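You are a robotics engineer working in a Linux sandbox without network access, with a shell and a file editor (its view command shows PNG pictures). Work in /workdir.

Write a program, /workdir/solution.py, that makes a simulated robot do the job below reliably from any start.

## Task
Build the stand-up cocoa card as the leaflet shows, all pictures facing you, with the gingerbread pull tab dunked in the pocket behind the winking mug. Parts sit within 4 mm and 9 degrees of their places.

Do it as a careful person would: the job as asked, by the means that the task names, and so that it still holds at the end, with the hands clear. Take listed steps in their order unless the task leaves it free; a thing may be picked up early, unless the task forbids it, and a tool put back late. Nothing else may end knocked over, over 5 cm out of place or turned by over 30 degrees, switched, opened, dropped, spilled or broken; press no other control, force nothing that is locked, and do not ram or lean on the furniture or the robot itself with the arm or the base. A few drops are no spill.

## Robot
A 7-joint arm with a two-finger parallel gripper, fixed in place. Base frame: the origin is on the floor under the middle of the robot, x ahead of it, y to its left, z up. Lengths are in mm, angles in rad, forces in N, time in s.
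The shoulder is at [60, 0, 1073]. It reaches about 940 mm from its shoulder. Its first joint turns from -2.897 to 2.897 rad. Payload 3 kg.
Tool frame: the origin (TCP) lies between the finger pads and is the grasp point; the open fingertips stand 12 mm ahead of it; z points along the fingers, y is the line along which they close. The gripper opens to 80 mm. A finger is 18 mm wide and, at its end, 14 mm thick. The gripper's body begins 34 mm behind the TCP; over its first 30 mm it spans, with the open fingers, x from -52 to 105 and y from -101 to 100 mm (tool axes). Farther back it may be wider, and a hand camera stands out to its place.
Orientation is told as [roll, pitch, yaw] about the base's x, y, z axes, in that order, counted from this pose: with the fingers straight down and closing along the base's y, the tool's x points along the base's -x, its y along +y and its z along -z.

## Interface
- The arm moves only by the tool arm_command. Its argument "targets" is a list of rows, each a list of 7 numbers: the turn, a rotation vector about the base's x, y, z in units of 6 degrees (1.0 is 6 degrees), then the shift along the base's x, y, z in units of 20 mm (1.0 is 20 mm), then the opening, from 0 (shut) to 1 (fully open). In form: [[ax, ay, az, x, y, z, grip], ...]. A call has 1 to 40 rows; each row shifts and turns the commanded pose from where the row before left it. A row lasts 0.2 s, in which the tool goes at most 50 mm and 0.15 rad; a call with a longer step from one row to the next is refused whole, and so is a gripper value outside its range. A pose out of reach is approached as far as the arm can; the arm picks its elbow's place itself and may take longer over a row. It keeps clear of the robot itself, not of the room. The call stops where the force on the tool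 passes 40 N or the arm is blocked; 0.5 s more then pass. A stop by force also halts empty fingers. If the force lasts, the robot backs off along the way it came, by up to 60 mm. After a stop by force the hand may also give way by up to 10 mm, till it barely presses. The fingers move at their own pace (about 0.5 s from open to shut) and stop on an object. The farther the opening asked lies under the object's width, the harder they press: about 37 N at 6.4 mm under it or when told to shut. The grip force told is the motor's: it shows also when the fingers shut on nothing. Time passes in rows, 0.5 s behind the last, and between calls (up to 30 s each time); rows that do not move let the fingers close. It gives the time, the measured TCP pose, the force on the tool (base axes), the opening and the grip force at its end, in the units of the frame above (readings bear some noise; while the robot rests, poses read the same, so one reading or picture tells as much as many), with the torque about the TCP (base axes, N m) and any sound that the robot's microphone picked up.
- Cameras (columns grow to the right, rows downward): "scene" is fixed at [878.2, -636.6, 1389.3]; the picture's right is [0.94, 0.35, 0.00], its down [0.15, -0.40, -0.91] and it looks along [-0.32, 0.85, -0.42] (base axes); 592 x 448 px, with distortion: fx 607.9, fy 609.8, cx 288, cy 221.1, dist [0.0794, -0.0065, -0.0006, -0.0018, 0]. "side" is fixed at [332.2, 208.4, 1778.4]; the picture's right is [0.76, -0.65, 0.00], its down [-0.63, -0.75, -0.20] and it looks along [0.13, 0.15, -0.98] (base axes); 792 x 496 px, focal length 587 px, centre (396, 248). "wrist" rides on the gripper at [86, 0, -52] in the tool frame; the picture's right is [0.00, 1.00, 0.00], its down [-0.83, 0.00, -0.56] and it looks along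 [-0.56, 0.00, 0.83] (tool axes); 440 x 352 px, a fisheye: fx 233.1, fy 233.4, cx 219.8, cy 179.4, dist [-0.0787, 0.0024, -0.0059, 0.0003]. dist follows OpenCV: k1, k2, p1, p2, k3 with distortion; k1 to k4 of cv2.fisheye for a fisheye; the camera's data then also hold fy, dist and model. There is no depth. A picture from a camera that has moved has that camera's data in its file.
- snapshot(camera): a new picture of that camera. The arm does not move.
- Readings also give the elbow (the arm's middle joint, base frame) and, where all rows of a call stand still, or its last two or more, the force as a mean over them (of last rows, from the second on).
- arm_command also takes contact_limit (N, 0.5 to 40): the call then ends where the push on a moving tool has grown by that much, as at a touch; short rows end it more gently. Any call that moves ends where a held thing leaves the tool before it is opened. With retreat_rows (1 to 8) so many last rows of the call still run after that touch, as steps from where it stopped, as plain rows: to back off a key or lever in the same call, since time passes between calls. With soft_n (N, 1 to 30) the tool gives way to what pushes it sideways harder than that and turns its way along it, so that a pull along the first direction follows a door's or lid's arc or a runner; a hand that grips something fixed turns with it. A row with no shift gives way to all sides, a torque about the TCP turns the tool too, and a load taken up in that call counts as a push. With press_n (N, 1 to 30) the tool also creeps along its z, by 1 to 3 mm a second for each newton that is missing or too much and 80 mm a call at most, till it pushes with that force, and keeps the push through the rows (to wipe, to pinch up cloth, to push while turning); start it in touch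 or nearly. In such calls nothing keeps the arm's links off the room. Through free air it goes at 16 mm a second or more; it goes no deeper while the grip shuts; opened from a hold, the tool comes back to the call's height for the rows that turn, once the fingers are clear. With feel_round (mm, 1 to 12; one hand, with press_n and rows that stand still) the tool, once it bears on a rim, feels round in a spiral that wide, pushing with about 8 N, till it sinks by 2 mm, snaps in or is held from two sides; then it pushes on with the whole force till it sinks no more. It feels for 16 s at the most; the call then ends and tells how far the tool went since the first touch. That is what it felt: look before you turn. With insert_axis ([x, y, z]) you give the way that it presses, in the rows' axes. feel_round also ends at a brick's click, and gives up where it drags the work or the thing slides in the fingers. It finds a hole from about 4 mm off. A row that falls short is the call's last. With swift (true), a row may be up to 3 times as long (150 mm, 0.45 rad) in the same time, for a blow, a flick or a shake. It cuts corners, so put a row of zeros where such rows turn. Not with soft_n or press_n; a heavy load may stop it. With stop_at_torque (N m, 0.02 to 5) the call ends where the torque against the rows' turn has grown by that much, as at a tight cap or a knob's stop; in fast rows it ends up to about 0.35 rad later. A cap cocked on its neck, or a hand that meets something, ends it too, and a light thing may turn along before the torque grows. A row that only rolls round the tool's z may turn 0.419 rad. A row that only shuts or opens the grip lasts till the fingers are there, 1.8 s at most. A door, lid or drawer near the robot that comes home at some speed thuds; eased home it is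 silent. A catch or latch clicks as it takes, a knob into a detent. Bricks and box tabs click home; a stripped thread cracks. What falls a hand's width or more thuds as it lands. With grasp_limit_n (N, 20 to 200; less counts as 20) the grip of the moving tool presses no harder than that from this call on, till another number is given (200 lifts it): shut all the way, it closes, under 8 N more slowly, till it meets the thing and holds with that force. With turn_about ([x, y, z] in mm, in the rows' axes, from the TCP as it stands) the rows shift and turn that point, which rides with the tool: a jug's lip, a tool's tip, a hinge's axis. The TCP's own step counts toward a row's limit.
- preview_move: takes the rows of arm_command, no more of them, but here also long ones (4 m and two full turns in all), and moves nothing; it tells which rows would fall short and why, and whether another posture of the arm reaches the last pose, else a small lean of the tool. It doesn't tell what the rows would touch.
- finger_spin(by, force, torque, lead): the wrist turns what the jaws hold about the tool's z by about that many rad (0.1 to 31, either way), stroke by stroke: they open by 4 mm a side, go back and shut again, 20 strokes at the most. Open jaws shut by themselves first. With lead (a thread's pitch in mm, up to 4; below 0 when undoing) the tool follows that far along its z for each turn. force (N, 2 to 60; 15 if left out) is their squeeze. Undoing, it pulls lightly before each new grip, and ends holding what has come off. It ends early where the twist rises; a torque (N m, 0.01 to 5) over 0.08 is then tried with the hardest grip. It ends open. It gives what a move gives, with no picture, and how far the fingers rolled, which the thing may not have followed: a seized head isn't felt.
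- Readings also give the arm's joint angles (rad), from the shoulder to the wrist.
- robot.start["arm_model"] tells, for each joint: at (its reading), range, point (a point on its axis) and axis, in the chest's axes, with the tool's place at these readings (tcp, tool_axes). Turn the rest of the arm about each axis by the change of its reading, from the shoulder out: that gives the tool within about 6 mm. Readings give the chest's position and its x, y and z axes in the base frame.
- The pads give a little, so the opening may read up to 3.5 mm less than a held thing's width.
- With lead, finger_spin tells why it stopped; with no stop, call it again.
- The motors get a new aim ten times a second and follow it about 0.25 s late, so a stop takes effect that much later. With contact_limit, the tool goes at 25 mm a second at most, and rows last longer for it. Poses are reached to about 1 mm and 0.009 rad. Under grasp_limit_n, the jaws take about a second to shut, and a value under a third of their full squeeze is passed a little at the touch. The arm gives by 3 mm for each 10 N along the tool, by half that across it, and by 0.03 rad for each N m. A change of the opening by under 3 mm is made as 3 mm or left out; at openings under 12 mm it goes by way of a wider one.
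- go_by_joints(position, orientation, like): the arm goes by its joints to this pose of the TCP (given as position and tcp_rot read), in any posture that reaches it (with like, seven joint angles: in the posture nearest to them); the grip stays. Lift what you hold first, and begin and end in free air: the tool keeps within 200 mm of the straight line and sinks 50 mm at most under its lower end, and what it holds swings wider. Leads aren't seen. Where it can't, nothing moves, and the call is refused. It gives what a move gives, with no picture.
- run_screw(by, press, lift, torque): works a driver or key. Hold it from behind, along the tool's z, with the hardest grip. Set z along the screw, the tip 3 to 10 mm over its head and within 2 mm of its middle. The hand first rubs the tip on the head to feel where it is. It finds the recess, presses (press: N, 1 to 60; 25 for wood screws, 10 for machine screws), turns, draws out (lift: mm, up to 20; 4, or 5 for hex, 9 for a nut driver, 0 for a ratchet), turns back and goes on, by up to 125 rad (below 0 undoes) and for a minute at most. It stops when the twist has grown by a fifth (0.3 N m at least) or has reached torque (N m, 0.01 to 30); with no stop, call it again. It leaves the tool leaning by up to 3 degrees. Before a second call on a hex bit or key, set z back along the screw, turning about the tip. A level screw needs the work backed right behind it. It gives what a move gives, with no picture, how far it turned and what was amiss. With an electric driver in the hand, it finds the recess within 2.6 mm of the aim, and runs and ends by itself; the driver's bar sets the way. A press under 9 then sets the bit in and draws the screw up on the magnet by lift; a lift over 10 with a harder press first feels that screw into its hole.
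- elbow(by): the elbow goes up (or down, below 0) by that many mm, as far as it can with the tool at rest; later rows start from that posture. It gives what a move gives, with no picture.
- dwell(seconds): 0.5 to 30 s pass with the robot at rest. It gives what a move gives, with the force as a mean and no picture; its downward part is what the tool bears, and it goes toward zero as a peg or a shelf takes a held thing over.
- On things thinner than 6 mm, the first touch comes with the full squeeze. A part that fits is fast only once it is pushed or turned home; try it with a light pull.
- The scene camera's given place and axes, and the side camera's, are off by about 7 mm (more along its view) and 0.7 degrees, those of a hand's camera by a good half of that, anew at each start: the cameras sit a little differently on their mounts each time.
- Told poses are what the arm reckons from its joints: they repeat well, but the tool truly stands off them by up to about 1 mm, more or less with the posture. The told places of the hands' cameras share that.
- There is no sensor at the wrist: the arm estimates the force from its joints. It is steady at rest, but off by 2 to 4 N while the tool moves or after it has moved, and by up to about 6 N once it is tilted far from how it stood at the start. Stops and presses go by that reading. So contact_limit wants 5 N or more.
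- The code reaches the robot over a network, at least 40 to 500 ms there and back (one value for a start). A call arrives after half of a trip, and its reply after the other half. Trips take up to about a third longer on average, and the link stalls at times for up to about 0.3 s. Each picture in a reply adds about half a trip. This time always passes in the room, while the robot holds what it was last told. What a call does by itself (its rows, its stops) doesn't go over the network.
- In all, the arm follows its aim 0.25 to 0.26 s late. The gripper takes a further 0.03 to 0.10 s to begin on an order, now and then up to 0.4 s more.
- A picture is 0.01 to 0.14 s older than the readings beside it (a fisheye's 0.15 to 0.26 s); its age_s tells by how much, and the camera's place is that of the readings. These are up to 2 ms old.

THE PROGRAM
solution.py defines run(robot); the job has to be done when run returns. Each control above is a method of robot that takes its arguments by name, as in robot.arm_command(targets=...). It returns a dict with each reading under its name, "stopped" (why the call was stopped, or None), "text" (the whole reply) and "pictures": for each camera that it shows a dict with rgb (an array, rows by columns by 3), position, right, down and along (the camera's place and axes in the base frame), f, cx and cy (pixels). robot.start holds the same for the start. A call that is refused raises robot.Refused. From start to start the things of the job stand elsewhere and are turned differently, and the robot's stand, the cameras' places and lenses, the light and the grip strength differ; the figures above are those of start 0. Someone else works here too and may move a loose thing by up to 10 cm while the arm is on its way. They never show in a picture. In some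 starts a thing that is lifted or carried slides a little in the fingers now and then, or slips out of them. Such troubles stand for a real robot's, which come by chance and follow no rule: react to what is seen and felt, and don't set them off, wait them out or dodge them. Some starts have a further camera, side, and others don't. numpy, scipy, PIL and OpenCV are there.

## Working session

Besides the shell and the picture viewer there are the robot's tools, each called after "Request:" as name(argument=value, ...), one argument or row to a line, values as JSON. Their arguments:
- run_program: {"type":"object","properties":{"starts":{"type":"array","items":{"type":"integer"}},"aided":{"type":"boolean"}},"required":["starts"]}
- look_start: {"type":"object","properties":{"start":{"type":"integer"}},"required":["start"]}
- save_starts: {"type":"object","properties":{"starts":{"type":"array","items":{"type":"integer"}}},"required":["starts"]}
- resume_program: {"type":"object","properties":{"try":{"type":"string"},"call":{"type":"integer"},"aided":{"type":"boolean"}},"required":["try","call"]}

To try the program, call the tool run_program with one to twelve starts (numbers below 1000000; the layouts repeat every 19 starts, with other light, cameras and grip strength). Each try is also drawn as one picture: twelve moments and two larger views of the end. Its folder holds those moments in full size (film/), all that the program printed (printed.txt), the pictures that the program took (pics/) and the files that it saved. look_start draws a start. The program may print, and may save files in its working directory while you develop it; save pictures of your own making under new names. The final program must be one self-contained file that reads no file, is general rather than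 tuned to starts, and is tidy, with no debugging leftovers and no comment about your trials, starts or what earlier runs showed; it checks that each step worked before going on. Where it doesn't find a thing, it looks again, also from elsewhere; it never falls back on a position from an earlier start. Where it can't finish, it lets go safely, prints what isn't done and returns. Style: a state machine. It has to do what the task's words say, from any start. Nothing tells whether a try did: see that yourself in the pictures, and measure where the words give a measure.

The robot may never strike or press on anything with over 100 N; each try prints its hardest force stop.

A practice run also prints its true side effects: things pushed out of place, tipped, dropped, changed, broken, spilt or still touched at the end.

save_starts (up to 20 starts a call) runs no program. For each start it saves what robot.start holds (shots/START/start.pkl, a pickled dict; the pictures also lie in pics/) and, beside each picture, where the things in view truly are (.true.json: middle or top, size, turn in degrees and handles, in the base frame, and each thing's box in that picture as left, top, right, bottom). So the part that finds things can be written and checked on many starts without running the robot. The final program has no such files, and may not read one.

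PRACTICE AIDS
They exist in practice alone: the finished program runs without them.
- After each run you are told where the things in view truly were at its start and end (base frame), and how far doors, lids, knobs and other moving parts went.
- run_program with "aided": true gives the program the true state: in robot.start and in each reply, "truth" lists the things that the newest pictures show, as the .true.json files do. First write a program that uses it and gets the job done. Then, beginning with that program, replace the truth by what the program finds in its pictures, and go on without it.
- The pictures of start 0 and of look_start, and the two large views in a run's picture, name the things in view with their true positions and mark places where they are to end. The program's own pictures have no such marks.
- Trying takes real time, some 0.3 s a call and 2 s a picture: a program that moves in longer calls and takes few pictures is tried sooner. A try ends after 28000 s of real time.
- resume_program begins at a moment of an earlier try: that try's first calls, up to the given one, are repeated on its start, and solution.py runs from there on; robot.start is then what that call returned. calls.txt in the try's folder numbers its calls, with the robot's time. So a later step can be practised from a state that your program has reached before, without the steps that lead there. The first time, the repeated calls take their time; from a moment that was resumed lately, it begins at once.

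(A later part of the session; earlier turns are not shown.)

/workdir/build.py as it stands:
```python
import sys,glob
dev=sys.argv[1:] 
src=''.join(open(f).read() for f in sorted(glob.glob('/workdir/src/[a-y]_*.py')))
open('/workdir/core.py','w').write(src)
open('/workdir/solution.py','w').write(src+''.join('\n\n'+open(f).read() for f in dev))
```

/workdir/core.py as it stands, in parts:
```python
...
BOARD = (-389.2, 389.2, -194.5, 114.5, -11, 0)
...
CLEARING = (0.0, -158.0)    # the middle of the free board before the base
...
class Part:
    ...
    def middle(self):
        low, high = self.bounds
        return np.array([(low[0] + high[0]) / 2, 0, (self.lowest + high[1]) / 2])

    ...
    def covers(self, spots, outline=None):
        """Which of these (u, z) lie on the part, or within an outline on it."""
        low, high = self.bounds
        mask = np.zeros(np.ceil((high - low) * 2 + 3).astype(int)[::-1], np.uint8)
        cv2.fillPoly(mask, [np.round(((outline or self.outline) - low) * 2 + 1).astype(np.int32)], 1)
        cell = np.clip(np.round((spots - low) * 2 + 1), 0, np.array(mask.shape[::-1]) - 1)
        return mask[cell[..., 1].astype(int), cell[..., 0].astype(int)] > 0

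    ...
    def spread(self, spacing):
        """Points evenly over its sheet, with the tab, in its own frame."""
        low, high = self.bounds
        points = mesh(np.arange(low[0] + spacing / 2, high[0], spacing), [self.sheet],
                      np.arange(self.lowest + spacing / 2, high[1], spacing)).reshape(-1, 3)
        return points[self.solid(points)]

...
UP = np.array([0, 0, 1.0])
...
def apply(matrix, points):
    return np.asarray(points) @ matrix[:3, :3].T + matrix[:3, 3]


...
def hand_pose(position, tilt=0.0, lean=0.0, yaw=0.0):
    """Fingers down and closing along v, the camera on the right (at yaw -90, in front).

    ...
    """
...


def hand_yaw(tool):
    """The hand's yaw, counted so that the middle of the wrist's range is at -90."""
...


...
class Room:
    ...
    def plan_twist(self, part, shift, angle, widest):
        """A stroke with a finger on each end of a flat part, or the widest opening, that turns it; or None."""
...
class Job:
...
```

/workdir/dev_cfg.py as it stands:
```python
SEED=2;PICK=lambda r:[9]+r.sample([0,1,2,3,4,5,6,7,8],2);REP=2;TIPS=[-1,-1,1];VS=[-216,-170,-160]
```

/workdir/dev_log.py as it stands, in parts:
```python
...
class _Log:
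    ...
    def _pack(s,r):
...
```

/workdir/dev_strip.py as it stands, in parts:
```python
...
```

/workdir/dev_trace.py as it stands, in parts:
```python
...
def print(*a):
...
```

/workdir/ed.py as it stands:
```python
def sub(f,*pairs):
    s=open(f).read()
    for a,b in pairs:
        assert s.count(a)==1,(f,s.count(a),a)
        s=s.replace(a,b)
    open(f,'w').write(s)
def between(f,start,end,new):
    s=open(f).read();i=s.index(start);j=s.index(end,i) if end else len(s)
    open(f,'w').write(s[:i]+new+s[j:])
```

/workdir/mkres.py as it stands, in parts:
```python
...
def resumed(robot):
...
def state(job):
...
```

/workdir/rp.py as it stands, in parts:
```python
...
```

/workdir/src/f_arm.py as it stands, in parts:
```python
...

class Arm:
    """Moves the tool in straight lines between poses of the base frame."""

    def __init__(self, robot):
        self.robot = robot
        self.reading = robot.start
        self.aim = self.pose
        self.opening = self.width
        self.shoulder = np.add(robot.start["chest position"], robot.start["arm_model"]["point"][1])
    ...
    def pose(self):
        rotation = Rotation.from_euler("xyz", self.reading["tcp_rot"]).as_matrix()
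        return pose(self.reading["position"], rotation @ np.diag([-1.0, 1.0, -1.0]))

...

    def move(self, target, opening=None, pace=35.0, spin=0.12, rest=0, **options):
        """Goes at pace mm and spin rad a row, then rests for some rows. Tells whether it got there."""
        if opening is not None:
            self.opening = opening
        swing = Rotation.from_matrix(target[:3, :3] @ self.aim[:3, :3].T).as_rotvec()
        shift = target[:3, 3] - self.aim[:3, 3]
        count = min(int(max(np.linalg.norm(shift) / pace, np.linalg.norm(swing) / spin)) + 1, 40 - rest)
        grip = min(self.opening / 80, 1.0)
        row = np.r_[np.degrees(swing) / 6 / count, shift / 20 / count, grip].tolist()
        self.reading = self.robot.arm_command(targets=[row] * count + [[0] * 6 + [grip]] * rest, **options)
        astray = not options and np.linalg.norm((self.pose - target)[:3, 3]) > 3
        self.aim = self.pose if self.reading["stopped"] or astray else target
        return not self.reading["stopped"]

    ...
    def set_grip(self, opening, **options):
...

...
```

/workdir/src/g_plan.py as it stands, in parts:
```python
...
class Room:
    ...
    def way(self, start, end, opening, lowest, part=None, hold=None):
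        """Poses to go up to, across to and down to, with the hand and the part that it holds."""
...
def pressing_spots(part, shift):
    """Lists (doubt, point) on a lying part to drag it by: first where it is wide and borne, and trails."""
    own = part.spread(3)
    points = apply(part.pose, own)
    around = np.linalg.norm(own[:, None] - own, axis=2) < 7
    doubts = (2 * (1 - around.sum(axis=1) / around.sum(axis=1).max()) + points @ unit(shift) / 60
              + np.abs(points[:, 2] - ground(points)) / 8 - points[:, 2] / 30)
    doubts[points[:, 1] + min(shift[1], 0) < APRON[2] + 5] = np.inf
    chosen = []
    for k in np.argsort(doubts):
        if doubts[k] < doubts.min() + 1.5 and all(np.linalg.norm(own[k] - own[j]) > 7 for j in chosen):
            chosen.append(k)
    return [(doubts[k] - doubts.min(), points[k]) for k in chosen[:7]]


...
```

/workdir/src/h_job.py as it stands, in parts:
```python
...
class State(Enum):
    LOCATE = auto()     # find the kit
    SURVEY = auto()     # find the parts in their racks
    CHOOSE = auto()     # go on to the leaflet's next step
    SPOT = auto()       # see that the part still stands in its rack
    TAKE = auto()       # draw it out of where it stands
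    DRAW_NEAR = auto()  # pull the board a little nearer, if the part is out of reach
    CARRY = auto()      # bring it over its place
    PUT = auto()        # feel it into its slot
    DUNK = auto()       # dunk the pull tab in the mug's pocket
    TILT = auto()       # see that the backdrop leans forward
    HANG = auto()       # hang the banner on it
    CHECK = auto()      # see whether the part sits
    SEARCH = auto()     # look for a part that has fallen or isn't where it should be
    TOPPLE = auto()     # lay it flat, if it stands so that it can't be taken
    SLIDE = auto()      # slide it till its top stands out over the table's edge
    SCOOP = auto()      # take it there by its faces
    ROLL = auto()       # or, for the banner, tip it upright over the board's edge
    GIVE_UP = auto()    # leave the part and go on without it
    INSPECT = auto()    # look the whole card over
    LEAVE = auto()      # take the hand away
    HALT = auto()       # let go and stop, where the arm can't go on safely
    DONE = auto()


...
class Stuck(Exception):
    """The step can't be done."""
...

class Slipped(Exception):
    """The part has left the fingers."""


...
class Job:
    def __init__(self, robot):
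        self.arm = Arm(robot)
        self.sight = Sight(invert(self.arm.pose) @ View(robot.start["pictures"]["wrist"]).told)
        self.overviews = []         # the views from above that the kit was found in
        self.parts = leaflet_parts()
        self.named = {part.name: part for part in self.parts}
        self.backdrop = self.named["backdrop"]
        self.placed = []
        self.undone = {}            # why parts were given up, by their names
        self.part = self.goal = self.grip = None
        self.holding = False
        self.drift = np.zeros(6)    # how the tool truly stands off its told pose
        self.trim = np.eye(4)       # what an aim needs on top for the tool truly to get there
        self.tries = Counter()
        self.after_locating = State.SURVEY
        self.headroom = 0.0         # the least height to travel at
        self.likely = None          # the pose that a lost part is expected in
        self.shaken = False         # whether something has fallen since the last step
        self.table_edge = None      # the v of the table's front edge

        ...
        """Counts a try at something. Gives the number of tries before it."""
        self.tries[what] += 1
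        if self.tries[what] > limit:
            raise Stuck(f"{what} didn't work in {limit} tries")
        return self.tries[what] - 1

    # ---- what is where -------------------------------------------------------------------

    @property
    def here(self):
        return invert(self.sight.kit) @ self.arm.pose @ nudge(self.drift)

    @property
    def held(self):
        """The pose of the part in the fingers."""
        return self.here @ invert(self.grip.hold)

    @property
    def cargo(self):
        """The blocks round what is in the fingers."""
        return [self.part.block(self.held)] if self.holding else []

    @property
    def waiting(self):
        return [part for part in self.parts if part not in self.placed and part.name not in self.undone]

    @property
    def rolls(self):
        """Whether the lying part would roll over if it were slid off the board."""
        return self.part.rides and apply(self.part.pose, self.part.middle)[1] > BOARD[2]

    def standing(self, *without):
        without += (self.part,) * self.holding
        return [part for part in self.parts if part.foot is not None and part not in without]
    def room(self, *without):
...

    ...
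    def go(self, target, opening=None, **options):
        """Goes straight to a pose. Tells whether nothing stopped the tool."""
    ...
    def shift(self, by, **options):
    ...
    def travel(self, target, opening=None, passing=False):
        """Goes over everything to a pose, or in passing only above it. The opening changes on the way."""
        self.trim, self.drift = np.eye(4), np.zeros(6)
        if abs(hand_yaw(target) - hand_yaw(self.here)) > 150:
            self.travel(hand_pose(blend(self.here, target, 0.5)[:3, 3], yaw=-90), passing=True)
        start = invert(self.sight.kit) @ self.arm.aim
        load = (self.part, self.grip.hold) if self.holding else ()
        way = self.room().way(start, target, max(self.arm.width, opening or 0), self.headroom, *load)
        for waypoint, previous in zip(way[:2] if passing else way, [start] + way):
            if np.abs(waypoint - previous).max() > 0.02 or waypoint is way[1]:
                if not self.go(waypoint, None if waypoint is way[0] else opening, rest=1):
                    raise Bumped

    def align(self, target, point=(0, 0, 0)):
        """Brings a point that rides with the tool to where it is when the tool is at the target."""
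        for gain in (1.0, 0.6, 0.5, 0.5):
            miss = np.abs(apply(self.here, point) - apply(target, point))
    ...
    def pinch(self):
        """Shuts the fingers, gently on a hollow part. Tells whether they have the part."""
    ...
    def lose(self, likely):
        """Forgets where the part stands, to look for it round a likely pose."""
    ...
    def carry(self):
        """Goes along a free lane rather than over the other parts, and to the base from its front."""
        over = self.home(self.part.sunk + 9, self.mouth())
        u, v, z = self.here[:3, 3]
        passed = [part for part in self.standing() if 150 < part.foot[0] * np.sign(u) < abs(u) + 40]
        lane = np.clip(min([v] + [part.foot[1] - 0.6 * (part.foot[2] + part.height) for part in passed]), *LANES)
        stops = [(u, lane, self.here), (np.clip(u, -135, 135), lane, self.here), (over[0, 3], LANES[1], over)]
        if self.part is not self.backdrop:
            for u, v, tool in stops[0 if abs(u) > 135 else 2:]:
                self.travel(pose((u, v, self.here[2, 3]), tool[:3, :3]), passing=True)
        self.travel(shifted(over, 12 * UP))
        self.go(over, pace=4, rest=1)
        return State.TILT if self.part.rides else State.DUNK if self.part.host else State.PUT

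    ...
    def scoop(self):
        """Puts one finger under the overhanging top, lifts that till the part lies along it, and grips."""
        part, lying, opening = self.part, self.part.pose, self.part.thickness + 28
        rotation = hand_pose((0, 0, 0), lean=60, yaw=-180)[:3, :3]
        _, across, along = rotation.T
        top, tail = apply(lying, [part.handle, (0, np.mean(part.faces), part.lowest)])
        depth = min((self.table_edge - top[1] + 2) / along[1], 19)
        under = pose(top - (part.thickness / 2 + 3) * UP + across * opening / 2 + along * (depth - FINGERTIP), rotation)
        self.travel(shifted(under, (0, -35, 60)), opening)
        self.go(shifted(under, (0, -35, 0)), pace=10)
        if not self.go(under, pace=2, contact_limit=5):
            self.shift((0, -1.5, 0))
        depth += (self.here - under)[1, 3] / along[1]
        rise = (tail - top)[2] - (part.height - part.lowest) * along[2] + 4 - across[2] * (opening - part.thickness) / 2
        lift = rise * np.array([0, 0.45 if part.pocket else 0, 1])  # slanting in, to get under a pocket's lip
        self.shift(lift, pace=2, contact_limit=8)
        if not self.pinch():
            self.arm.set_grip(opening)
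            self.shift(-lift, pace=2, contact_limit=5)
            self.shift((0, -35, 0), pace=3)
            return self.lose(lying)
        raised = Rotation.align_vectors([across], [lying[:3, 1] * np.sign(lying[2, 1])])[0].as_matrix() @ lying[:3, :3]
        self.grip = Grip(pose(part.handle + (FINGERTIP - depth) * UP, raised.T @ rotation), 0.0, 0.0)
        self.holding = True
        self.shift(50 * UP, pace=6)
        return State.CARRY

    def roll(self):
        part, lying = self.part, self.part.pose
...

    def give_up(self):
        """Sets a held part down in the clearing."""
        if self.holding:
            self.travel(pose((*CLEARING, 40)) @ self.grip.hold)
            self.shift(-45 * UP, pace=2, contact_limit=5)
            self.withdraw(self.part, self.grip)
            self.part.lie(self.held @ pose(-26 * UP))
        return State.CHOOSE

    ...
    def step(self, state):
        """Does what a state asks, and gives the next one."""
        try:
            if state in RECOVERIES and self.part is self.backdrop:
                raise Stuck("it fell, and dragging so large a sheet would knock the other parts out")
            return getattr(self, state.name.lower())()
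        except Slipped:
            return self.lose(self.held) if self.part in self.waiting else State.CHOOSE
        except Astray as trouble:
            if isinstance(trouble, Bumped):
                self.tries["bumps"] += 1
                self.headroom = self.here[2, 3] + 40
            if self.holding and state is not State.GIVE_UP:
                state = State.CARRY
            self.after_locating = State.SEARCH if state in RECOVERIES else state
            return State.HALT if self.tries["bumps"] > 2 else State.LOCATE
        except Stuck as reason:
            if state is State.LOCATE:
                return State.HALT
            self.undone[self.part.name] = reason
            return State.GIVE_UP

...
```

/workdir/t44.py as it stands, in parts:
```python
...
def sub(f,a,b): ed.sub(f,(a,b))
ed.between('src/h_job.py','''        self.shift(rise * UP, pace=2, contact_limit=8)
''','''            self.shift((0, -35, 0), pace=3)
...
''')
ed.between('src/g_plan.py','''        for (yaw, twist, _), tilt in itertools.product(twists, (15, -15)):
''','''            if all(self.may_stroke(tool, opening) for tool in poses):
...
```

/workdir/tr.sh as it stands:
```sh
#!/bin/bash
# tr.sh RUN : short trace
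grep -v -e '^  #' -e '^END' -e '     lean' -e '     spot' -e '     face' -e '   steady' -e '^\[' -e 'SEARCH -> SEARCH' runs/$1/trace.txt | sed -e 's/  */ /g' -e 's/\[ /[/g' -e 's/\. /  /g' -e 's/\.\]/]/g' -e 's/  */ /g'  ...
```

```bash
cd /workdir && cat > t45.py <<'E'
import ed
def sub(f,a,b): ed.sub(f,(a,b))
ed.between('src/h_job.py','''        lift = rise * np.array([0, 0.45''','''        raised = Rotation''','''        inwards = 8 if part.pocket else 0   # to get under the pocket's lip
        lifts = np.array([(0, 0, 8), (0, inwards, rise - 8)])
        for lift in lifts:
            self.shift(lift, pace=2, contact_limit=8)
        if not self.pinch():
            self.arm.set_grip(opening)
            for lift in lifts[::-1]:
                self.shift(-lift, pace=2, contact_limit=5)
            self.shift((0, -35, 0), pace=3)
            return self.lose(lying)
''')
sub('src/h_job.py','''        self.shift(50 * UP, pace=6)
        return State.CARRY
''','''        self.shift(50 * UP, pace=6)
        self.travel(hand_pose((self.here[0, 3], BOARD[2], 80), yaw=-180))     # the wrist turns back best here
        return State.CARRY
''')
sub('src/g_plan.py','''    own = part.spread(3)
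    points = apply(part.pose, own)
    around''','''    own = part.spread(3)
    if part.pocket:     # pressed beside that, it would flip up
        own = own[part.covers(own[:, ::2], part.pocket)]
    points = apply(part.pose, own)
    around''')
sub('src/h_job.py','''        self.go(over, pace=4, rest=1)
''','''        if not self.go(over, pace=4, rest=1):
            raise Bumped
        if np.linalg.norm((self.here - over)[:3, 3]) > 8:
            raise Stuck("the arm doesn't get to its place")
''')
sub('src/h_job.py','''                    raise Bumped

''','''                    raise Bumped
                if self.arm.flipped:
                    raise Flipped

''')
sub('src/h_job.py','''class Slipped(Exception):''','''class Flipped(Astray):
    """The wrist has turned over, and can't follow the way."""


class Slipped(Exception):''')
sub('src/h_job.py','''    GIVE_UP = auto() ''','''    UNWIND = auto()     # bring the arm back to its usual posture
    GIVE_UP = auto() ''')
sub('src/h_job.py','''    def give_up(self):''','''    def unwind(self):
        self.go(hand_pose((*self.here[:2, 3], 230), lean=45, yaw=hand_yaw(self.here)))
        clear = self.here[2, 3] > 200
        if clear and self.arm.regain_posture(self.sight.kit @ hand_pose((*CLEARING, 230), yaw=-90)):
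            return self.resume
        return State.HALT

    def give_up(self):''')
sub('src/h_job.py','''            if isinstance(trouble, Bumped):
                self.tries["bumps"] += 1
                self.headroom = self.here[2, 3] + 40
''','''            self.tries[type(trouble)] += 1
            if isinstance(trouble, Bumped):
                self.headroom = self.here[2, 3] + 40
''')
sub('src/h_job.py','''            return State.HALT if self.tries["bumps"] > 2 else State.LOCATE
''','''            if self.tries[Bumped] > 2 or self.tries[Flipped] > 5:
                return State.HALT
            return State.UNWIND if isinstance(trouble, Flipped) else State.LOCATE
''')
s=open('src/h_job.py').read().replace('after_locating','resume').replace("self.resume = State.SURVEY\n","self.resume = State.SURVEY  # the state to go on in, once the kit is found or the arm unwound\n");open('src/h_job.py','w').write(s)
sub('src/f_arm.py','''    def move(self, target''','''    @property
    def flipped(self):
        """Whether the wrist has turned over and bends backwards, where it soon meets its stop."""
        roll, bend = self.reading["joint angles"][4:6]
        return abs(roll) > 2.4 and bend < -0.3

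    def regain_posture(self, target):
        """Goes to a pose by the joints, in the posture that the arm began in. Tells whether it could."""
        angles = Rotation.from_matrix(target[:3, :3] @ FINGERS_DOWN).as_euler("xyz")
        try:
            self.reading = self.robot.go_by_joints(position=target[:3, 3].tolist(), orientation=angles.tolist(),
                                                   like=list(self.robot.start["joint angles"]))
        except self.robot.Refused:
            return False
        self.aim = self.pose
        return not self.reading["stopped"]

    def move(self, target''')
sub('src/f_arm.py','rotation @ np.diag([-1.0, 1.0, -1.0]))','rotation @ FINGERS_DOWN)')
sub('src/f_arm.py','''class Arm:''','''FINGERS_DOWN = np.diag([-1.0, 1.0, -1.0])   # the tool's axes where its told angles are zero


class Arm:''')
E
python3 t45.py; grep -n "after_locating" dev_*.py | head; cat dev_trace.py | head -50
```

```text
_TR=open('trace.txt','w');_pr=print
def print(*a):
    _pr(*a,file=_TR,flush=True)
    if a and str(a[0]).startswith(('Not','Trace')): _pr(*a)
_K=turn('z',-45)
def _true(job):
    out={}
    T=LOG.truth or []
    if 'O' not in LOG.__dict__:
        S=LOG.start.get('truth')
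        if not S: return out
        ref={'gingerbread man cutout':(289.5,-150),'gingerbread girl cutout':(184.6,-150),'speech bubble cutout':(289.5,-85),'folded greeting banner':(249.7,5),'snowflake cup cutout':(-200.6,-150),'dotted mug cutout':(-338.9,-70),'cream topped mug cutout':(-188.5,-70),'marshmallow cup cutout':(-331,-150)}
        LOG.O=np.mean([np.array(t['centre'][:2]+[741])-_K@[*ref[t['name']],0] for t in S if t['name'] in ref],axis=0)
    return [(t['name'],(np.array(t['centre'])-LOG.O)@_K,t['yaw']+45,t['tilt'],np.array(t['foot_top_z'])-741,apply(invert(job.sight.kit),t['centre'])) for t in T if 'yaw' in t]
def _wrap():
    look=Job.look
    def l(self):
        try: v=look(self)
        except Astray: print('! look astray',len(LOG.log)-1,LOG.agr[-1:]);raise
        p=self.part;s=''
        if p is not None and (self.holding or p.foot is not None):
            P=self.held if self.holding else p.pose
            lo,hi=p.bounds;c=apply(P,((lo[0]+hi[0])/2,0,(hi[1]+(0 if p.rides else -9.5))/2))
            key=p.name.replace('left ','').replace('right ','')
            m=sorted([t for t in _true(self) if key in t[0]],key=lambda t:np.linalg.norm(t[1]-c))
            if m: s='%s true-est %s yaw %.0f tilt %.0f'%('HELD' if self.holding else 'stand',np.round(m[0][5]-c,1),m[0][2],m[0][3])
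        LOG.looks.append((len(LOG.log)-1,v.kit,v.drift,self.sight.mount_error,p and p.name,self.holding and self.grip.hold.copy()))
        print('  #%d t%.0f'%(len(LOG.log)-1,self.arm.reading['t']),np.array(LOG.agr[-2:]),np.round(self.here[:3,3],1),s);LOG.agr.clear()
        return v
    Job.look=l
    def after(cls,n,fmt):
        f=getattr(cls,n)
        def w(self,*a,**k):
            r=f(self,*a,**k);t=fmt(self,r,*a,**k)
            if t: print(t)
            return r
        setattr(cls,n,w)
    after(Sight,'_fit',lambda s,r,*a:LOG.agr.append(r))
    after(Job,'note_lean',lambda s,r,v,p:'     lean %s %.1f'%(p.name,p.lean))
    fl=find_loose
    def f(sc,p,near,reach):
        P,e=fl(sc,p,near,reach);c=apply(P,p.middle);key=p.name.replace('left ','').replace('right ','')
        m=sorted([t for t in _true(LOG.job) if key in t[0]],key=lambda t:np.linalg.norm(t[5]-c))
        print('FOUND #%d %.2f'%(len(LOG.log)-1,e),np.round(c),'up',P[:3,2],'face',-P[:3,1],*([np.round(m[0][5]-c,1),'yaw %.0f tilt %.0f'%((m[0][2]+180)%360-180,m[0][3])] if m else []))
        LOG.found.append((len(LOG.log)-1,p.name,P,e,near,[(q.name,q.foot,q.lean,q.loose,q.face) for q in LOG.job.parts]));return P,e
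    globals()['find_loose']=f
    after(Job,'stroke',lambda s,r,k:'STROKE %s at %s by %s twist %.0f yaw %.0f lean %.0f edge %s'%('press' if k.press else 'push',np.round(k.poses[0][:3,3]),np.round((k.poses[-1]-k.poses[0])[:3,3]),hand_yaw(k.poses[-1])-hand_yaw(k.poses[0]),hand_yaw(k.poses[0]),np.degrees(np.arcsin(k.poses[0][1,2])),s.table_edge and round(s.table_edge,1)))
    sp=Job.spot
    def spot(s):
        f=s.part.foot.copy();r=sp(s);print('     spot',s.part.name,None if s.part.foot is None else np.round(s.part.foot[0]-f[0],2));return r
```

```bash
cd /workdir && cat > dev_flip.py <<'E'
def _flip():
    tr=Job.travel
    def t(s,target,*a,**k):
        if s.holding and abs(target[1,3]-BOARD[2])<0.01 and target[2,3]==80 and s.part.place[0]<0:
            print('SKIP unlean');return
        return tr(s,target,*a,**k)
    Job.travel=t
_flip()
E
echo 'SEED=3;PICK=lambda r:[3,7,9];REP=1;TIPS=[-1];VS=[-216,-170]' > dev_cfg.py && python3 build.py dev_trace.py dev_log.py dev_cfg.py dev_strip.py dev_flip.py && python3 -c "import solution"
```

```text
(no output)
```

Request:
run_program(
  starts=[12,14,7,0],
)

```text
start 12: the program ran to its end; ended at 1359 s after 634 calls; force stops 0; side effects: none; picture: runs/059_start12/film.png
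truly, at the start (base frame, mm): gingerbread man cutout middle [622.0, 99.0, 764.0], turned -45.0 degrees; tree biscuit cutout middle [595.0, 218.0, 767.0], turned -45.0 degrees; gingerbread girl cutout middle [548.0, 173.0, 766.0], turned -45.0 degrees; candy cane cutout middle [702.0, 111.0, 773.0], turned -45.0 degrees; snowflake cup cutout middle [275.0, 446.0, 770.0], turned -45.0 degrees; marshmallow cup cutout middle [183.0, 538.0, 770.0], turned -45.0 degrees; candy cane cutout middle [583.0, 138.0, 773.0], turned -45.0 degrees; cream topped mug cutout middle [340.0, 494.0, 777.0], turned -45.0 degrees; dotted mug cutout middle [234.0, 600.0, 773.0], turned -45.0 degrees; winking mug cutout middle [292.0, 549.0, 773.0], turned -45.0 degrees; speech bubble cutout middle [668.0, 145.0, 784.0], turned -45.0 degrees; gingerbread pull tab middle [629.0, 181.0, 784.0], turned -45.0 degrees; snowflake backdrop middle [362.0, 617.0, 795.0], turned -45.0 degrees; folded greeting banner middle [704.0, 237.0, 773.0], turned -45.0 degrees
truly, at the end (base frame, mm): gingerbread man cutout middle [623.0, 99.0, 764.0], turned -45.0 degrees; tree biscuit cutout middle [595.0, 218.0, 767.0], turned -45.0 degrees; gingerbread girl cutout middle [548.0, 173.0, 766.0], turned -45.0 degrees; candy cane cutout middle [702.0, 112.0, 773.0], turned -45.0 degrees; snowflake cup cutout middle [480.0, 437.0, 785.0], turned -45.0 degrees; marshmallow cup cutout middle [183.0, 538.0, 770.0], turned -45.0 degrees; candy cane cutout middle [583.0, 139.0, 773.0], turned -45.0 degrees; cream topped mug cutout middle [475.0, 480.0, 806.0], turned -45.0 degrees; dotted mug cutout middle [234.0, 600.0, 773.0], turned -45.0 degrees; winking mug cutout middle [573.0, 388.0, 802.0], turned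 -45.0 degrees; speech bubble cutout middle [669.0, 145.0, 784.0], turned -45.0 degrees; gingerbread pull tab middle [629.0, 180.0, 784.0], turned -45.0 degrees; snowflake backdrop middle [364.0, 619.0, 795.0], turned -45.0 degrees; folded greeting banner middle [704.0, 237.0, 773.0], turned -45.0 degrees; green project board middle [495.0, 382.0, 755.0], turned -45.0 degrees; stepped card base middle [522.0, 410.0, 762.0], turned -45.0 degrees

start 14: the program ran to its end; ended at 1309 s after 699 calls; force stops 0; side effects: none; picture: runs/059_start14/film.png
truly, at the start (base frame, mm): gingerbread man cutout middle [658.0, 64.0, 764.0], turned -45.0 degrees; tree biscuit cutout middle [630.0, 183.0, 767.0], turned -45.0 degrees; gingerbread girl cutout middle [583.0, 138.0, 766.0], turned -45.0 degrees; candy cane cutout middle [737.0, 76.0, 773.0], turned -45.0 degrees; snowflake cup cutout middle [311.0, 410.0, 770.0], turned -45.0 degrees; marshmallow cup cutout middle [219.0, 503.0, 770.0], turned -45.0 degrees; candy cane cutout middle [618.0, 103.0, 773.0], turned -45.0 degrees; cream topped mug cutout middle [376.0, 459.0, 777.0], turned -45.0 degrees; dotted mug cutout middle [270.0, 565.0, 773.0], turned -45.0 degrees; winking mug cutout middle [327.0, 513.0, 773.0], turned -45.0 degrees; speech bubble cutout middle [704.0, 110.0, 784.0], turned -45.0 degrees; gingerbread pull tab middle [665.0, 146.0, 784.0], turned -45.0 degrees; snowflake backdrop middle [397.0, 581.0, 795.0], turned -45.0 degrees; folded greeting banner middle [739.0, 202.0, 773.0], turned -45.0 degrees; green project board middle [530.0, 346.0, 755.0], turned -45.0 degrees; stepped card base middle [559.0, 375.0, 762.0], turned -45.0 degrees
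truly, at the end (base frame, mm): gingerbread man cutout middle [658.0, 64.0, 764.0], turned -45.0 degrees; tree biscuit cutout middle [630.0, 183.0, 767.0], turned -45.0 degrees; gingerbread girl cutout middle [583.0, 138.0, 766.0], turned -45.0 degrees; candy cane cutout middle [737.0, 76.0, 773.0], turned -45.0 degrees; snowflake cup cutout middle [515.0, 401.0, 785.0], turned -45.0 degrees; marshmallow cup cutout middle [219.0, 502.0, 770.0], turned -45.0 degrees; candy cane cutout middle [618.0, 103.0, 773.0], turned -45.0 degrees; cream topped mug cutout middle [508.0, 442.0, 806.0], turned -45.0 degrees; dotted mug cutout middle [269.0, 565.0, 773.0], turned -45.0 degrees; winking mug cutout middle [609.0, 352.0, 802.0], turned -45.0 degrees; speech bubble cutout middle [704.0, 110.0, 784.0], turned -45.0 degrees; gingerbread pull tab middle [664.0, 145.0, 784.0], turned -45.0 degrees; snowflake backdrop middle [403.0, 586.0, 795.0], turned -45.0 degrees; folded greeting banner middle [739.0, 202.0, 773.0], turned -45.0 degrees; green project board middle [530.0, 346.0, 755.0], turned -45.0 degrees; stepped card base middle [558.0, 374.0, 762.0], turned -45.0 degrees

start 7: the program ran to its end; ended at 1185 s after 552 calls; force stops 0; side effects: none; picture: runs/059_start7/film.png
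truly, at the start (base frame, mm): gingerbread man cutout middle [728.0, 134.0, 764.0], turned -45.0 degrees; tree biscuit cutout middle [701.0, 254.0, 767.0], turned -45.0 degrees; gingerbread girl cutout middle [654.0, 209.0, 766.0], turned -45.0 degrees; candy cane cutout middle [808.0, 147.0, 773.0], turned -45.0 degrees; snowflake cup cutout middle [382.0, 481.0, 770.0], turned -45.0 degrees; marshmallow cup cutout middle [289.0, 573.0, 770.0], turned -45.0 degrees; candy cane cutout middle [689.0, 174.0, 773.0], turned -45.0 degrees; cream topped mug cutout middle [447.0, 529.0, 777.0], turned -45.0 degrees; dotted mug cutout middle [340.0, 636.0, 773.0], turned -45.0 degrees; winking mug cutout middle [398.0, 584.0, 773.0], turned -45.0 degrees; speech bubble cutout middle [774.0, 180.0, 784.0], turned -45.0 degrees; gingerbread pull tab middle [735.0, 216.0, 784.0], turned -45.0 degrees; snowflake backdrop middle [468.0, 652.0, 795.0], turned -45.0 degrees; folded greeting banner middle [810.0, 272.0, 773.0], turned -45.0 degrees; green project board middle [601.0, 417.0, 755.0], turned -45.0 degrees; stepped card base middle [629.0, 445.0, 762.0], turned -45.0 degrees
truly, at the end (base frame, mm): gingerbread man cutout middle [729.0, 135.0, 764.0], turned -45.0 degrees; tree biscuit cutout middle [702.0, 255.0, 767.0], turned -45.0 degrees; gingerbread girl cutout middle [655.0, 210.0, 766.0], turned -45.0 degrees; candy cane cutout middle [809.0, 148.0, 773.0], turned -45.0 degrees; snowflake cup cutout middle [588.0, 474.0, 785.0], turned -44.0 degrees; marshmallow cup cutout middle [290.0, 574.0, 770.0], turned -45.0 degrees; candy cane cutout middle [690.0, 175.0, 773.0], turned -45.0 degrees; cream topped mug cutout middle [582.0, 518.0, 806.0], turned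 -45.0 degrees; dotted mug cutout middle [341.0, 636.0, 773.0], turned -45.0 degrees; winking mug cutout middle [681.0, 425.0, 802.0], turned -45.0 degrees; speech bubble cutout middle [775.0, 181.0, 784.0], turned -45.0 degrees; gingerbread pull tab middle [736.0, 217.0, 784.0], turned -45.0 degrees; snowflake backdrop middle [471.0, 655.0, 795.0], turned -45.0 degrees; folded greeting banner middle [810.0, 273.0, 773.0], turned -45.0 degrees; green project board middle [602.0, 418.0, 755.0], turned -45.0 degrees; stepped card base middle [630.0, 448.0, 762.0], turned -45.0 degrees

start 0: the program ran to its end; ended at 1882 s after 875 calls; force stops 1, the hardest at 40 N; side effects: none; picture: runs/059_start0/film.png
truly, at the start (base frame, mm): gingerbread man cutout middle [622.0, 170.0, 764.0], turned -45.0 degrees; tree biscuit cutout middle [595.0, 289.0, 767.0], turned -45.0 degrees; gingerbread girl cutout middle [548.0, 244.0, 766.0], turned -45.0 degrees; candy cane cutout middle [702.0, 182.0, 773.0], turned -45.0 degrees; snowflake cup cutout middle [275.0, 517.0, 770.0], turned -45.0 degrees; marshmallow cup cutout middle [183.0, 609.0, 770.0], turned -45.0 degrees; candy cane cutout middle [583.0, 209.0, 773.0], turned -45.0 degrees; cream topped mug cutout middle [340.0, 565.0, 777.0], turned -45.0 degrees; dotted mug cutout middle [234.0, 671.0, 773.0], turned -45.0 degrees; winking mug cutout middle [292.0, 619.0, 773.0], turned -45.0 degrees; speech bubble cutout middle [668.0, 216.0, 784.0], turned -45.0 degrees; gingerbread pull tab middle [629.0, 252.0, 784.0], turned -45.0 degrees; snowflake backdrop middle [362.0, 687.0, 795.0], turned -45.0 degrees; folded greeting banner middle [704.0, 308.0, 773.0], turned -45.0 degrees
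truly, at the end (base frame, mm): gingerbread man cutout middle [623.0, 170.0, 764.0], turned -45.0 degrees; tree biscuit cutout middle [596.0, 289.0, 767.0], turned -45.0 degrees; gingerbread girl cutout middle [549.0, 244.0, 766.0], turned -45.0 degrees; candy cane cutout middle [703.0, 183.0, 773.0], turned -45.0 degrees; snowflake cup cutout middle [482.0, 508.0, 785.0], turned -45.0 degrees; marshmallow cup cutout middle [184.0, 609.0, 770.0], turned -45.0 degrees; candy cane cutout middle [584.0, 210.0, 773.0], turned -45.0 degrees; cream topped mug cutout middle [399.0, 278.0, 731.0], turned 101.0 degrees; dotted mug cutout middle [234.0, 671.0, 773.0], turned -45.0 degrees; winking mug cutout middle [576.0, 458.0, 802.0], turned -45.0 degrees; speech bubble cutout middle [669.0, 216.0, 784.0], turned -45.0 degrees; gingerbread pull tab middle [629.0, 251.0, 784.0], turned -45.0 degrees; snowflake backdrop middle [364.0, 689.0, 795.0], turned -45.0 degrees; folded greeting banner middle [704.0, 308.0, 773.0], turned -45.0 degrees; green project board middle [496.0, 453.0, 755.0], turned -45.0 degrees; stepped card base middle [524.0, 481.0, 762.0], turned -45.0 degrees
Not done: the cream topped mug (picking up the cream topped mug didn't work in 24 tries).
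```

```bash
cd /workdir && python3 t41.py 059; python3 t42.py 059_start12 059_start7 059_start14 059_start0 | cut -c1-130; grep -h "UNWIND" runs/059_*/trace.txt | cut -c1-100; ./tr.sh 059_start0 | grep -v '^! stopped.*changed' | cut -c1-90 | awk '/TOOK cream/{f=1} f' | head -30
```

```text
059_start0 60 35 [(112, 40, 'drag', 20.0, 15, 0)]
059_start12 51 11 []
059_start14 36 19 []
059_start7 36 11 []
059_start12
  613 winking [  49.1 -240.6    9.4] stop [False, False, True] w 8.4 18.4 F [ 0. -3.  1.] next [8.0, 8.0, 8.0]
059_start7
  529 winking [  24.5 -243.7    8.7] stop [False, False, True] w 8.4 25.6 F [-1. -6. -0.] next [8.0, 8.0, 8.0]
059_start14
  678 winking [  45.1 -240.4   10.6] stop [False, False, True] w 7.9 32.5 F [ 1. -6.  7.] next [7.8, 7.8, 7.8]
059_start0
  777 winking [  97.8 -237.9   19.7] stop [False, False, False] w 10.8 17.9 F [ 1. -4.  1.] next [36.0, 36.0, 36.0]
  853 winking [  94.  -237.9   17.5] stop [False, False, True] w 8.1 27.2 F [ 1. -4. -0.] next [8.1, 8.1, 8.1]
TOOK cream topped mug [0.6 0 48.5] tilt 0 1.0 0.0 w 2.5 37.3
 push left -37.4 at [142.2 -230.7]
DROPPED cream topped mug -113 -14
! #203 cream topped mug CARRY -> SEARCH [74 -221 113]
FOUND #212 2.29 [90 -224 -9] up [0.93 -0.38 0.03]
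STROKE press at [88 -229 5] by [-33 5 0] twist -82 yaw -112 lean -14
FOUND #233 1.74 [58 -229 -7] up [0.09 -0.99 0.1 ]
STROKE press at [42 -217 4] by [45 3 -0] twist 0 yaw -90 lean 15
FOUND #251 1.78 [76 -229 -9] up [0.4 -0.91 0.04]
STROKE press at [81 -227 5] by [-15 1 0] twist -29 yaw 24 lean 6
FOUND #270 1.81 [70 -229 -8] up [0.27 -0.96 0.09]
STROKE press at [76 -228 7] by [-10 2 -0] twist -19 yaw 16 lean 4
FOUND #290 1.78 [67 -229 -8] up [0.17 -0.98 0.08]
STROKE press at [61 -230 7] by [-7 4 0] twist -12 yaw -170 lean -2
FOUND #308 1.76 [63 -228 -6] up [0.07 -0.99 0.13]
STROKE press at [48 -217 4] by [39 2 0] twist 0 yaw -90 lean 15
FOUND #326 1.90 [95 -228 -9] up [0.52 -0.86 0.04]
STROKE press at [90 -231 5] by [-36 5 0] twist -37 yaw -149 lean -8
FOUND #345 1.78 [71 -231 -9] up [0.08 -1 0.04]
STROKE press at [56 -219 4] by [31 5 0] twist 0 yaw -90 lean 15
FOUND #362 1.79 [90 -229 -7] up [0.33 -0.94 0.12]
STROKE press at [95 -227 8] by [-30 0 -0] twist -23 yaw 19 lean 5
FOUND #383 1.79 [70 -230 -9] up [-0.1 -0.99 0.04]
STROKE press at [56 -216 4] by [26 3 0] twist 0 yaw -90 lean 15
FOUND #400 1.72 [78 -228 -7] up [0.06 -0.99 0.12]
STROKE press at [62 -217 4] by [21 2 0] twist 0 yaw -90 lean 15
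FOUND #417 1.80 [90 -229 -8] up [0.39 -0.92 0.08]
STROKE press at [95 -226 6] by [-29 -0 0] twist -27 yaw 23 lean 6
FOUND #435 1.84 [78 -230 -9] up [0.12 -0.99 0.04]
STROKE press at [62 -219 4] by [21 4 -0] twist 0 yaw -90 lean 15
```

```bash
cd /workdir && cat > t46.py <<'E'
import ed
ed.between('src/h_job.py','''            place, widest = CLEARING, 70
''','''        elif shift[1] < -25:''','''            places, widest = [CLEARING], 70
            if on_table:    # a short part has room to turn between the table's edge and the board
                inset, widest = (13, 21) if part.height < 60 else (20, 70)
                places = [(u, self.table_edge + inset)
                          for u in (middle[0] + shift[0], middle[0], np.clip(middle[0], -60, 60))]
            for place in places:
                shift = np.r_[place - middle[:2], 0]
                if stroke is None and np.linalg.norm(shift) < 40 and abs(part.lean) > 70:
                    stroke = room.plan_twist(part, shift, askew, widest)
''')
E
python3 t46.py; cat mkres.py dev_res.py
```

```text
"""mkres.py RUN exp.py : builds a solution.py for resuming, with the calibration of RUN embedded"""
import sys,pickle,subprocess,numpy as np
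kit,mount,me,looks=pickle.load(open(f'runs/{sys.argv[1]}/cal.pkl','rb'))
open('dev_res.py','w').write(f'''
KIT=np.array({kit.tolist()});MOUNT=np.array({mount.tolist()});ME=np.array({me.tolist()})
np.set_printoptions(precision=1,suppress=True,linewidth=200)
def resumed(robot):
    job=Job.__new__(Job)
    arm=job.arm=Arm.__new__(Arm);arm.robot=robot;arm.reading=robot.snapshot(camera='wrist') if 'position' not in robot.start else robot.start
    arm.aim=arm.pose;arm.opening=arm.width;arm.shoulder=np.array([60,0,1073.])
    job.sight=Sight(MOUNT);job.sight.kit=KIT;job.sight.mount_error=ME
    job.parts=leaflet_parts();job.named={{p.name:p for p in job.parts}};job.backdrop=job.named['backdrop']
    for p in job.parts: p.foot=np.array(p.place,float)
    job.placed=[];job.undone={{}};job.part=job.goal=job.grip=None;job.holding=False;job.drift=np.zeros(6);job.trim=np.eye(4);job.tries=Counter();job.overviews=[]
    return job
def truth(job,key,cam='wrist'):
    T=job.arm.robot.snapshot(camera=cam)['truth']
    for t in T:
        if key in t['name']: return np.round(apply(invert(job.sight.kit),t['centre']),1),(t['yaw']+45+180)%360-180,t['tilt'],np.array(t['foot_top_z'])-741
def state(job):
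    r=job.arm.reading
    return 't%.0f'%r['t'],np.round(job.here[:3,3],1),'F',np.array(r['contact_force'])@KIT[:3,:3],'w',r['width'],(r['stopped'] or '')[:70]
''')
subprocess.run(['python3','build.py','dev_res.py',sys.argv[2]])

KIT=np.array([[0.7089902829666773, 0.7052182489547646, 0.0, 560.8935219764371], [-0.7052182489547649, 0.7089902829666778, 0.0, 305.6392168206389], [0.0, 0.0, 0.9999999999999641, 741.602864675042], [0.0, 0.0, 0.0, 1.0]]);MOUNT=np.array([[0.00020559604796579044, -0.8262209424784837, -0.5633461741595751, 86.09545527072635], [0.9999990953481721, -0.0005789873451867443, 0.0012141155178991697, 0.4244715851287424], [-0.0013292979732741528, -0.5633459141447814, 0.8262200759986882, -52.07189650473424], [0.0, 0.0, 0.0, 1.0]]);ME=np.array([2.460853149517002, -3.2837909727462407, 0.7423619531740532, 5.56826812254992, 5.769998047148762, 1.3875950057833644])
np.set_printoptions(precision=1,suppress=True,linewidth=200)
def resumed(robot):
    job=Job.__new__(Job)
    arm=job.arm=Arm.__new__(Arm);arm.robot=robot;arm.reading=robot.snapshot(camera='wrist') if 'position' not in robot.start else robot.start
    arm.aim=arm.pose;arm.opening=arm.width;arm.shoulder=np.array([60,0,1073.])
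    job.sight=Sight(MOUNT);job.sight.kit=KIT;job.sight.mount_error=ME
    job.parts=leaflet_parts();job.named={p.name:p for p in job.parts};job.backdrop=job.named['backdrop']
    for p in job.parts: p.foot=np.array(p.place,float)
    job.placed=[];job.undone={};job.part=job.goal=job.grip=None;job.holding=False;job.drift=np.zeros(6);job.trim=np.eye(4);job.tries=Counter();job.overviews=[]
    return job
def truth(job,key,cam='wrist'):
    T=job.arm.robot.snapshot(camera=cam)['truth']
    for t in T:
        if key in t['name']: return np.round(apply(invert(job.sight.kit),t['centre']),1),(t['yaw']+45+180)%360-180,t['tilt'],np.array(t['foot_top_z'])-741
def state(job):
    r=job.arm.reading
    return 't%.0f'%r['t'],np.round(job.here[:3,3],1),'F',np.array(r['contact_force'])@KIT[:3,:3],'w',r['width'],(r['stopped'] or '')[:70]
```

```bash
cd /workdir && cat > x3.py <<'E'
def run(robot):
    job=resumed(robot);job.resume=State.CARRY
    robot.start["joint angles"]=[1.358, -0.398, 0.028, 2.649, 0.014, 0.888, 1.375]
    print(job.arm.flipped,state(job))
    go=job.go
    def g(*a,**k):
        r=go(*a,**k);print(state(job),job.arm.reading['joint angles'],job.arm.reading['text'][-200:]);return r
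    job.go=g
    print(job.unwind(),state(job),job.arm.reading['joint angles'],job.arm.flipped,hand_yaw(job.here),job.arm.reading['text'][-300:])
E
python3 mkres.py 058_start12 x3.py
```

```text
(no output)
```

Request:
resume_program(
  try="058_start12",
  call=530,
)

```text
start 12: the program ran to its end; ended at 1178 s after 2 calls; force stops 1, the hardest at 40 N; side effects: none; picture: runs/060_start12/film.png
truly, at the start (base frame, mm): gingerbread man cutout middle [622.0, 99.0, 764.0], turned -45.0 degrees; tree biscuit cutout middle [595.0, 218.0, 767.0], turned -45.0 degrees; gingerbread girl cutout middle [548.0, 173.0, 766.0], turned -45.0 degrees; candy cane cutout middle [702.0, 111.0, 773.0], turned -45.0 degrees; snowflake cup cutout middle [275.0, 446.0, 770.0], turned -45.0 degrees; marshmallow cup cutout middle [183.0, 538.0, 770.0], turned -45.0 degrees; candy cane cutout middle [583.0, 138.0, 773.0], turned -45.0 degrees; cream topped mug cutout middle [340.0, 494.0, 777.0], turned -45.0 degrees; dotted mug cutout middle [234.0, 600.0, 773.0], turned -45.0 degrees; winking mug cutout middle [292.0, 549.0, 773.0], turned -45.0 degrees; speech bubble cutout middle [668.0, 145.0, 784.0], turned -45.0 degrees; gingerbread pull tab middle [629.0, 181.0, 784.0], turned -45.0 degrees; snowflake backdrop middle [362.0, 617.0, 795.0], turned -45.0 degrees; folded greeting banner middle [704.0, 237.0, 773.0], turned -45.0 degrees
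truly, at the end (base frame, mm): gingerbread man cutout middle [622.0, 99.0, 764.0], turned -45.0 degrees; tree biscuit cutout middle [595.0, 218.0, 767.0], turned -45.0 degrees; gingerbread girl cutout middle [543.0, 335.0, 767.0], turned -45.0 degrees; candy cane cutout middle [702.0, 111.0, 773.0], turned -45.0 degrees; snowflake cup cutout middle [389.0, 330.0, 742.0], turned -45.0 degrees; marshmallow cup cutout middle [183.0, 538.0, 770.0], turned -45.0 degrees; candy cane cutout middle [583.0, 138.0, 773.0], turned -45.0 degrees; cream topped mug cutout middle [340.0, 494.0, 777.0], turned -45.0 degrees; dotted mug cutout middle [234.0, 600.0, 773.0], turned -45.0 degrees; winking mug cutout middle [292.0, 549.0, 773.0], turned -45.0 degrees; speech bubble cutout middle [668.0, 145.0, 784.0], turned -45.0 degrees; gingerbread pull tab middle [628.0, 180.0, 784.0], turned -45.0 degrees; snowflake backdrop middle [361.0, 616.0, 795.0], turned -45.0 degrees; folded greeting banner middle [704.0, 237.0, 773.0], turned -45.0 degrees; green project board middle [495.0, 382.0, 755.0], turned -45.0 degrees; stepped card base middle [523.0, 409.0, 762.0], turned -45.0 degrees
False ('t1169', array([ -40. , -130.3,   71.8]), 'F', array([0. , 0. , 0.2]), 'w', 1.9, '')
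('t1172', array([ -39.5, -129.9,  229.9]), 'F', array([ 0.4,  0.6, -0.7]), 'w', 1.5, '') [2.789, 0.072, -1.932, 2.389, 2.848, 0.005, -1.176] 9.9]
joints allow a turn about the tool's z of: [3.142, -2.094]
chest position: [0.1, -0.1, 1073.0]
chest axes: [[1.0, 0.0, 0.0], [0.0, 1.0, 0.0], [0.0, 0.0, 1.0]]
stops so far: 1, the hardest at 40 N
State.CARRY ('t1178', array([  -0. , -158.1,  230.1]), 'F', array([-0.4,  1.4, -1.3]), 'w', 1.5, '') [1.587, -0.171, -0.885, 2.477, -0.182, 0.778, 0.056] False -90.06738911665437 , -1.3]
wrist_torque: [0.15, 0.3, -0.1]
width: 1.5
finger_force: 0.0
joint angles: [1.587, -0.171, -0.885, 2.477, -0.182, 0.778, 0.056]
elbow: [124.1, -1.2, 1393.0]
chest position: [0.1, 0.0, 1073.0]
chest axes: [[1.0, 0.0, 0.0], [0.0, 1.0, 0.0], [0.0, 0.0, 1.0]]
stops so far: 1, the hardest at 40 N
```

```bash
cd /workdir && cp -r src bak/src_061 && python3 build.py && cp solution.py bak/solution_061.py && wc -l solution.py && awk 'length>120' solution.py | head; grep -n "print(\|open(\|pickle\|LOG" solution.py; python3 -m pyflakes solution.py 2>&1 | head; head -20 solution.py; sed -n '/    def step/,/^def run/p' solution.py
```

```text
2115 solution.py
2111:            print(f"Not done: the {name} ({reason}).")
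python3.13: No module named pyflakes
"""Builds the stand-up cocoa card as its leaflet shows.

Places are told in the kit's frame, in mm: the origin lies on the green board under the middle
of the stepped base, u runs to the right as one faces the card, v runs away, z up. Poses are
4 x 4 matrices. Where the kit stands, and where each part stands in it, is found in pictures.
"""
import itertools
from collections import Counter
from dataclasses import dataclass
from enum import Enum, auto

import cv2
import numpy as np
from scipy.ndimage import gaussian_filter, gaussian_filter1d
from scipy.optimize import linear_sum_assignment, linprog
from scipy.spatial import cKDTree
from scipy.spatial.transform import Rotation

# --------------------------------------------------------------------------------------------
# The kit's make. Blocks are (u from, u to, v from, v to, z from, z to).
    def step(self, state):
        """Does what a state asks, and gives the next one."""
        try:
            if state in RECOVERIES and self.part is self.backdrop:
                raise Stuck("it fell, and dragging so large a sheet would knock the other parts out")
            return getattr(self, state.name.lower())()
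        except Slipped:
            return self.lose(self.held) if self.part in self.waiting else State.CHOOSE
        except Astray as trouble:
            self.tries[type(trouble)] += 1
            if isinstance(trouble, Bumped):
                self.headroom = self.here[2, 3] + 40
            if self.holding and state is not State.GIVE_UP:
                state = State.CARRY
            self.resume = State.SEARCH if state in RECOVERIES else state
            if self.tries[Bumped] > 2 or self.tries[Flipped] > 5:
                return State.HALT
            return State.UNWIND if isinstance(trouble, Flipped) else State.LOCATE
        except Stuck as reason:
            if state is State.LOCATE:
                return State.HALT
            self.undone[self.part.name] = reason
            return State.GIVE_UP

    def run(self):
        state = State.LOCATE
        while state is not State.DONE:
            state = self.step(state)
        for name, reason in self.undone.items():
            print(f"Not done: the {name} ({reason}).")


def run(robot):
```

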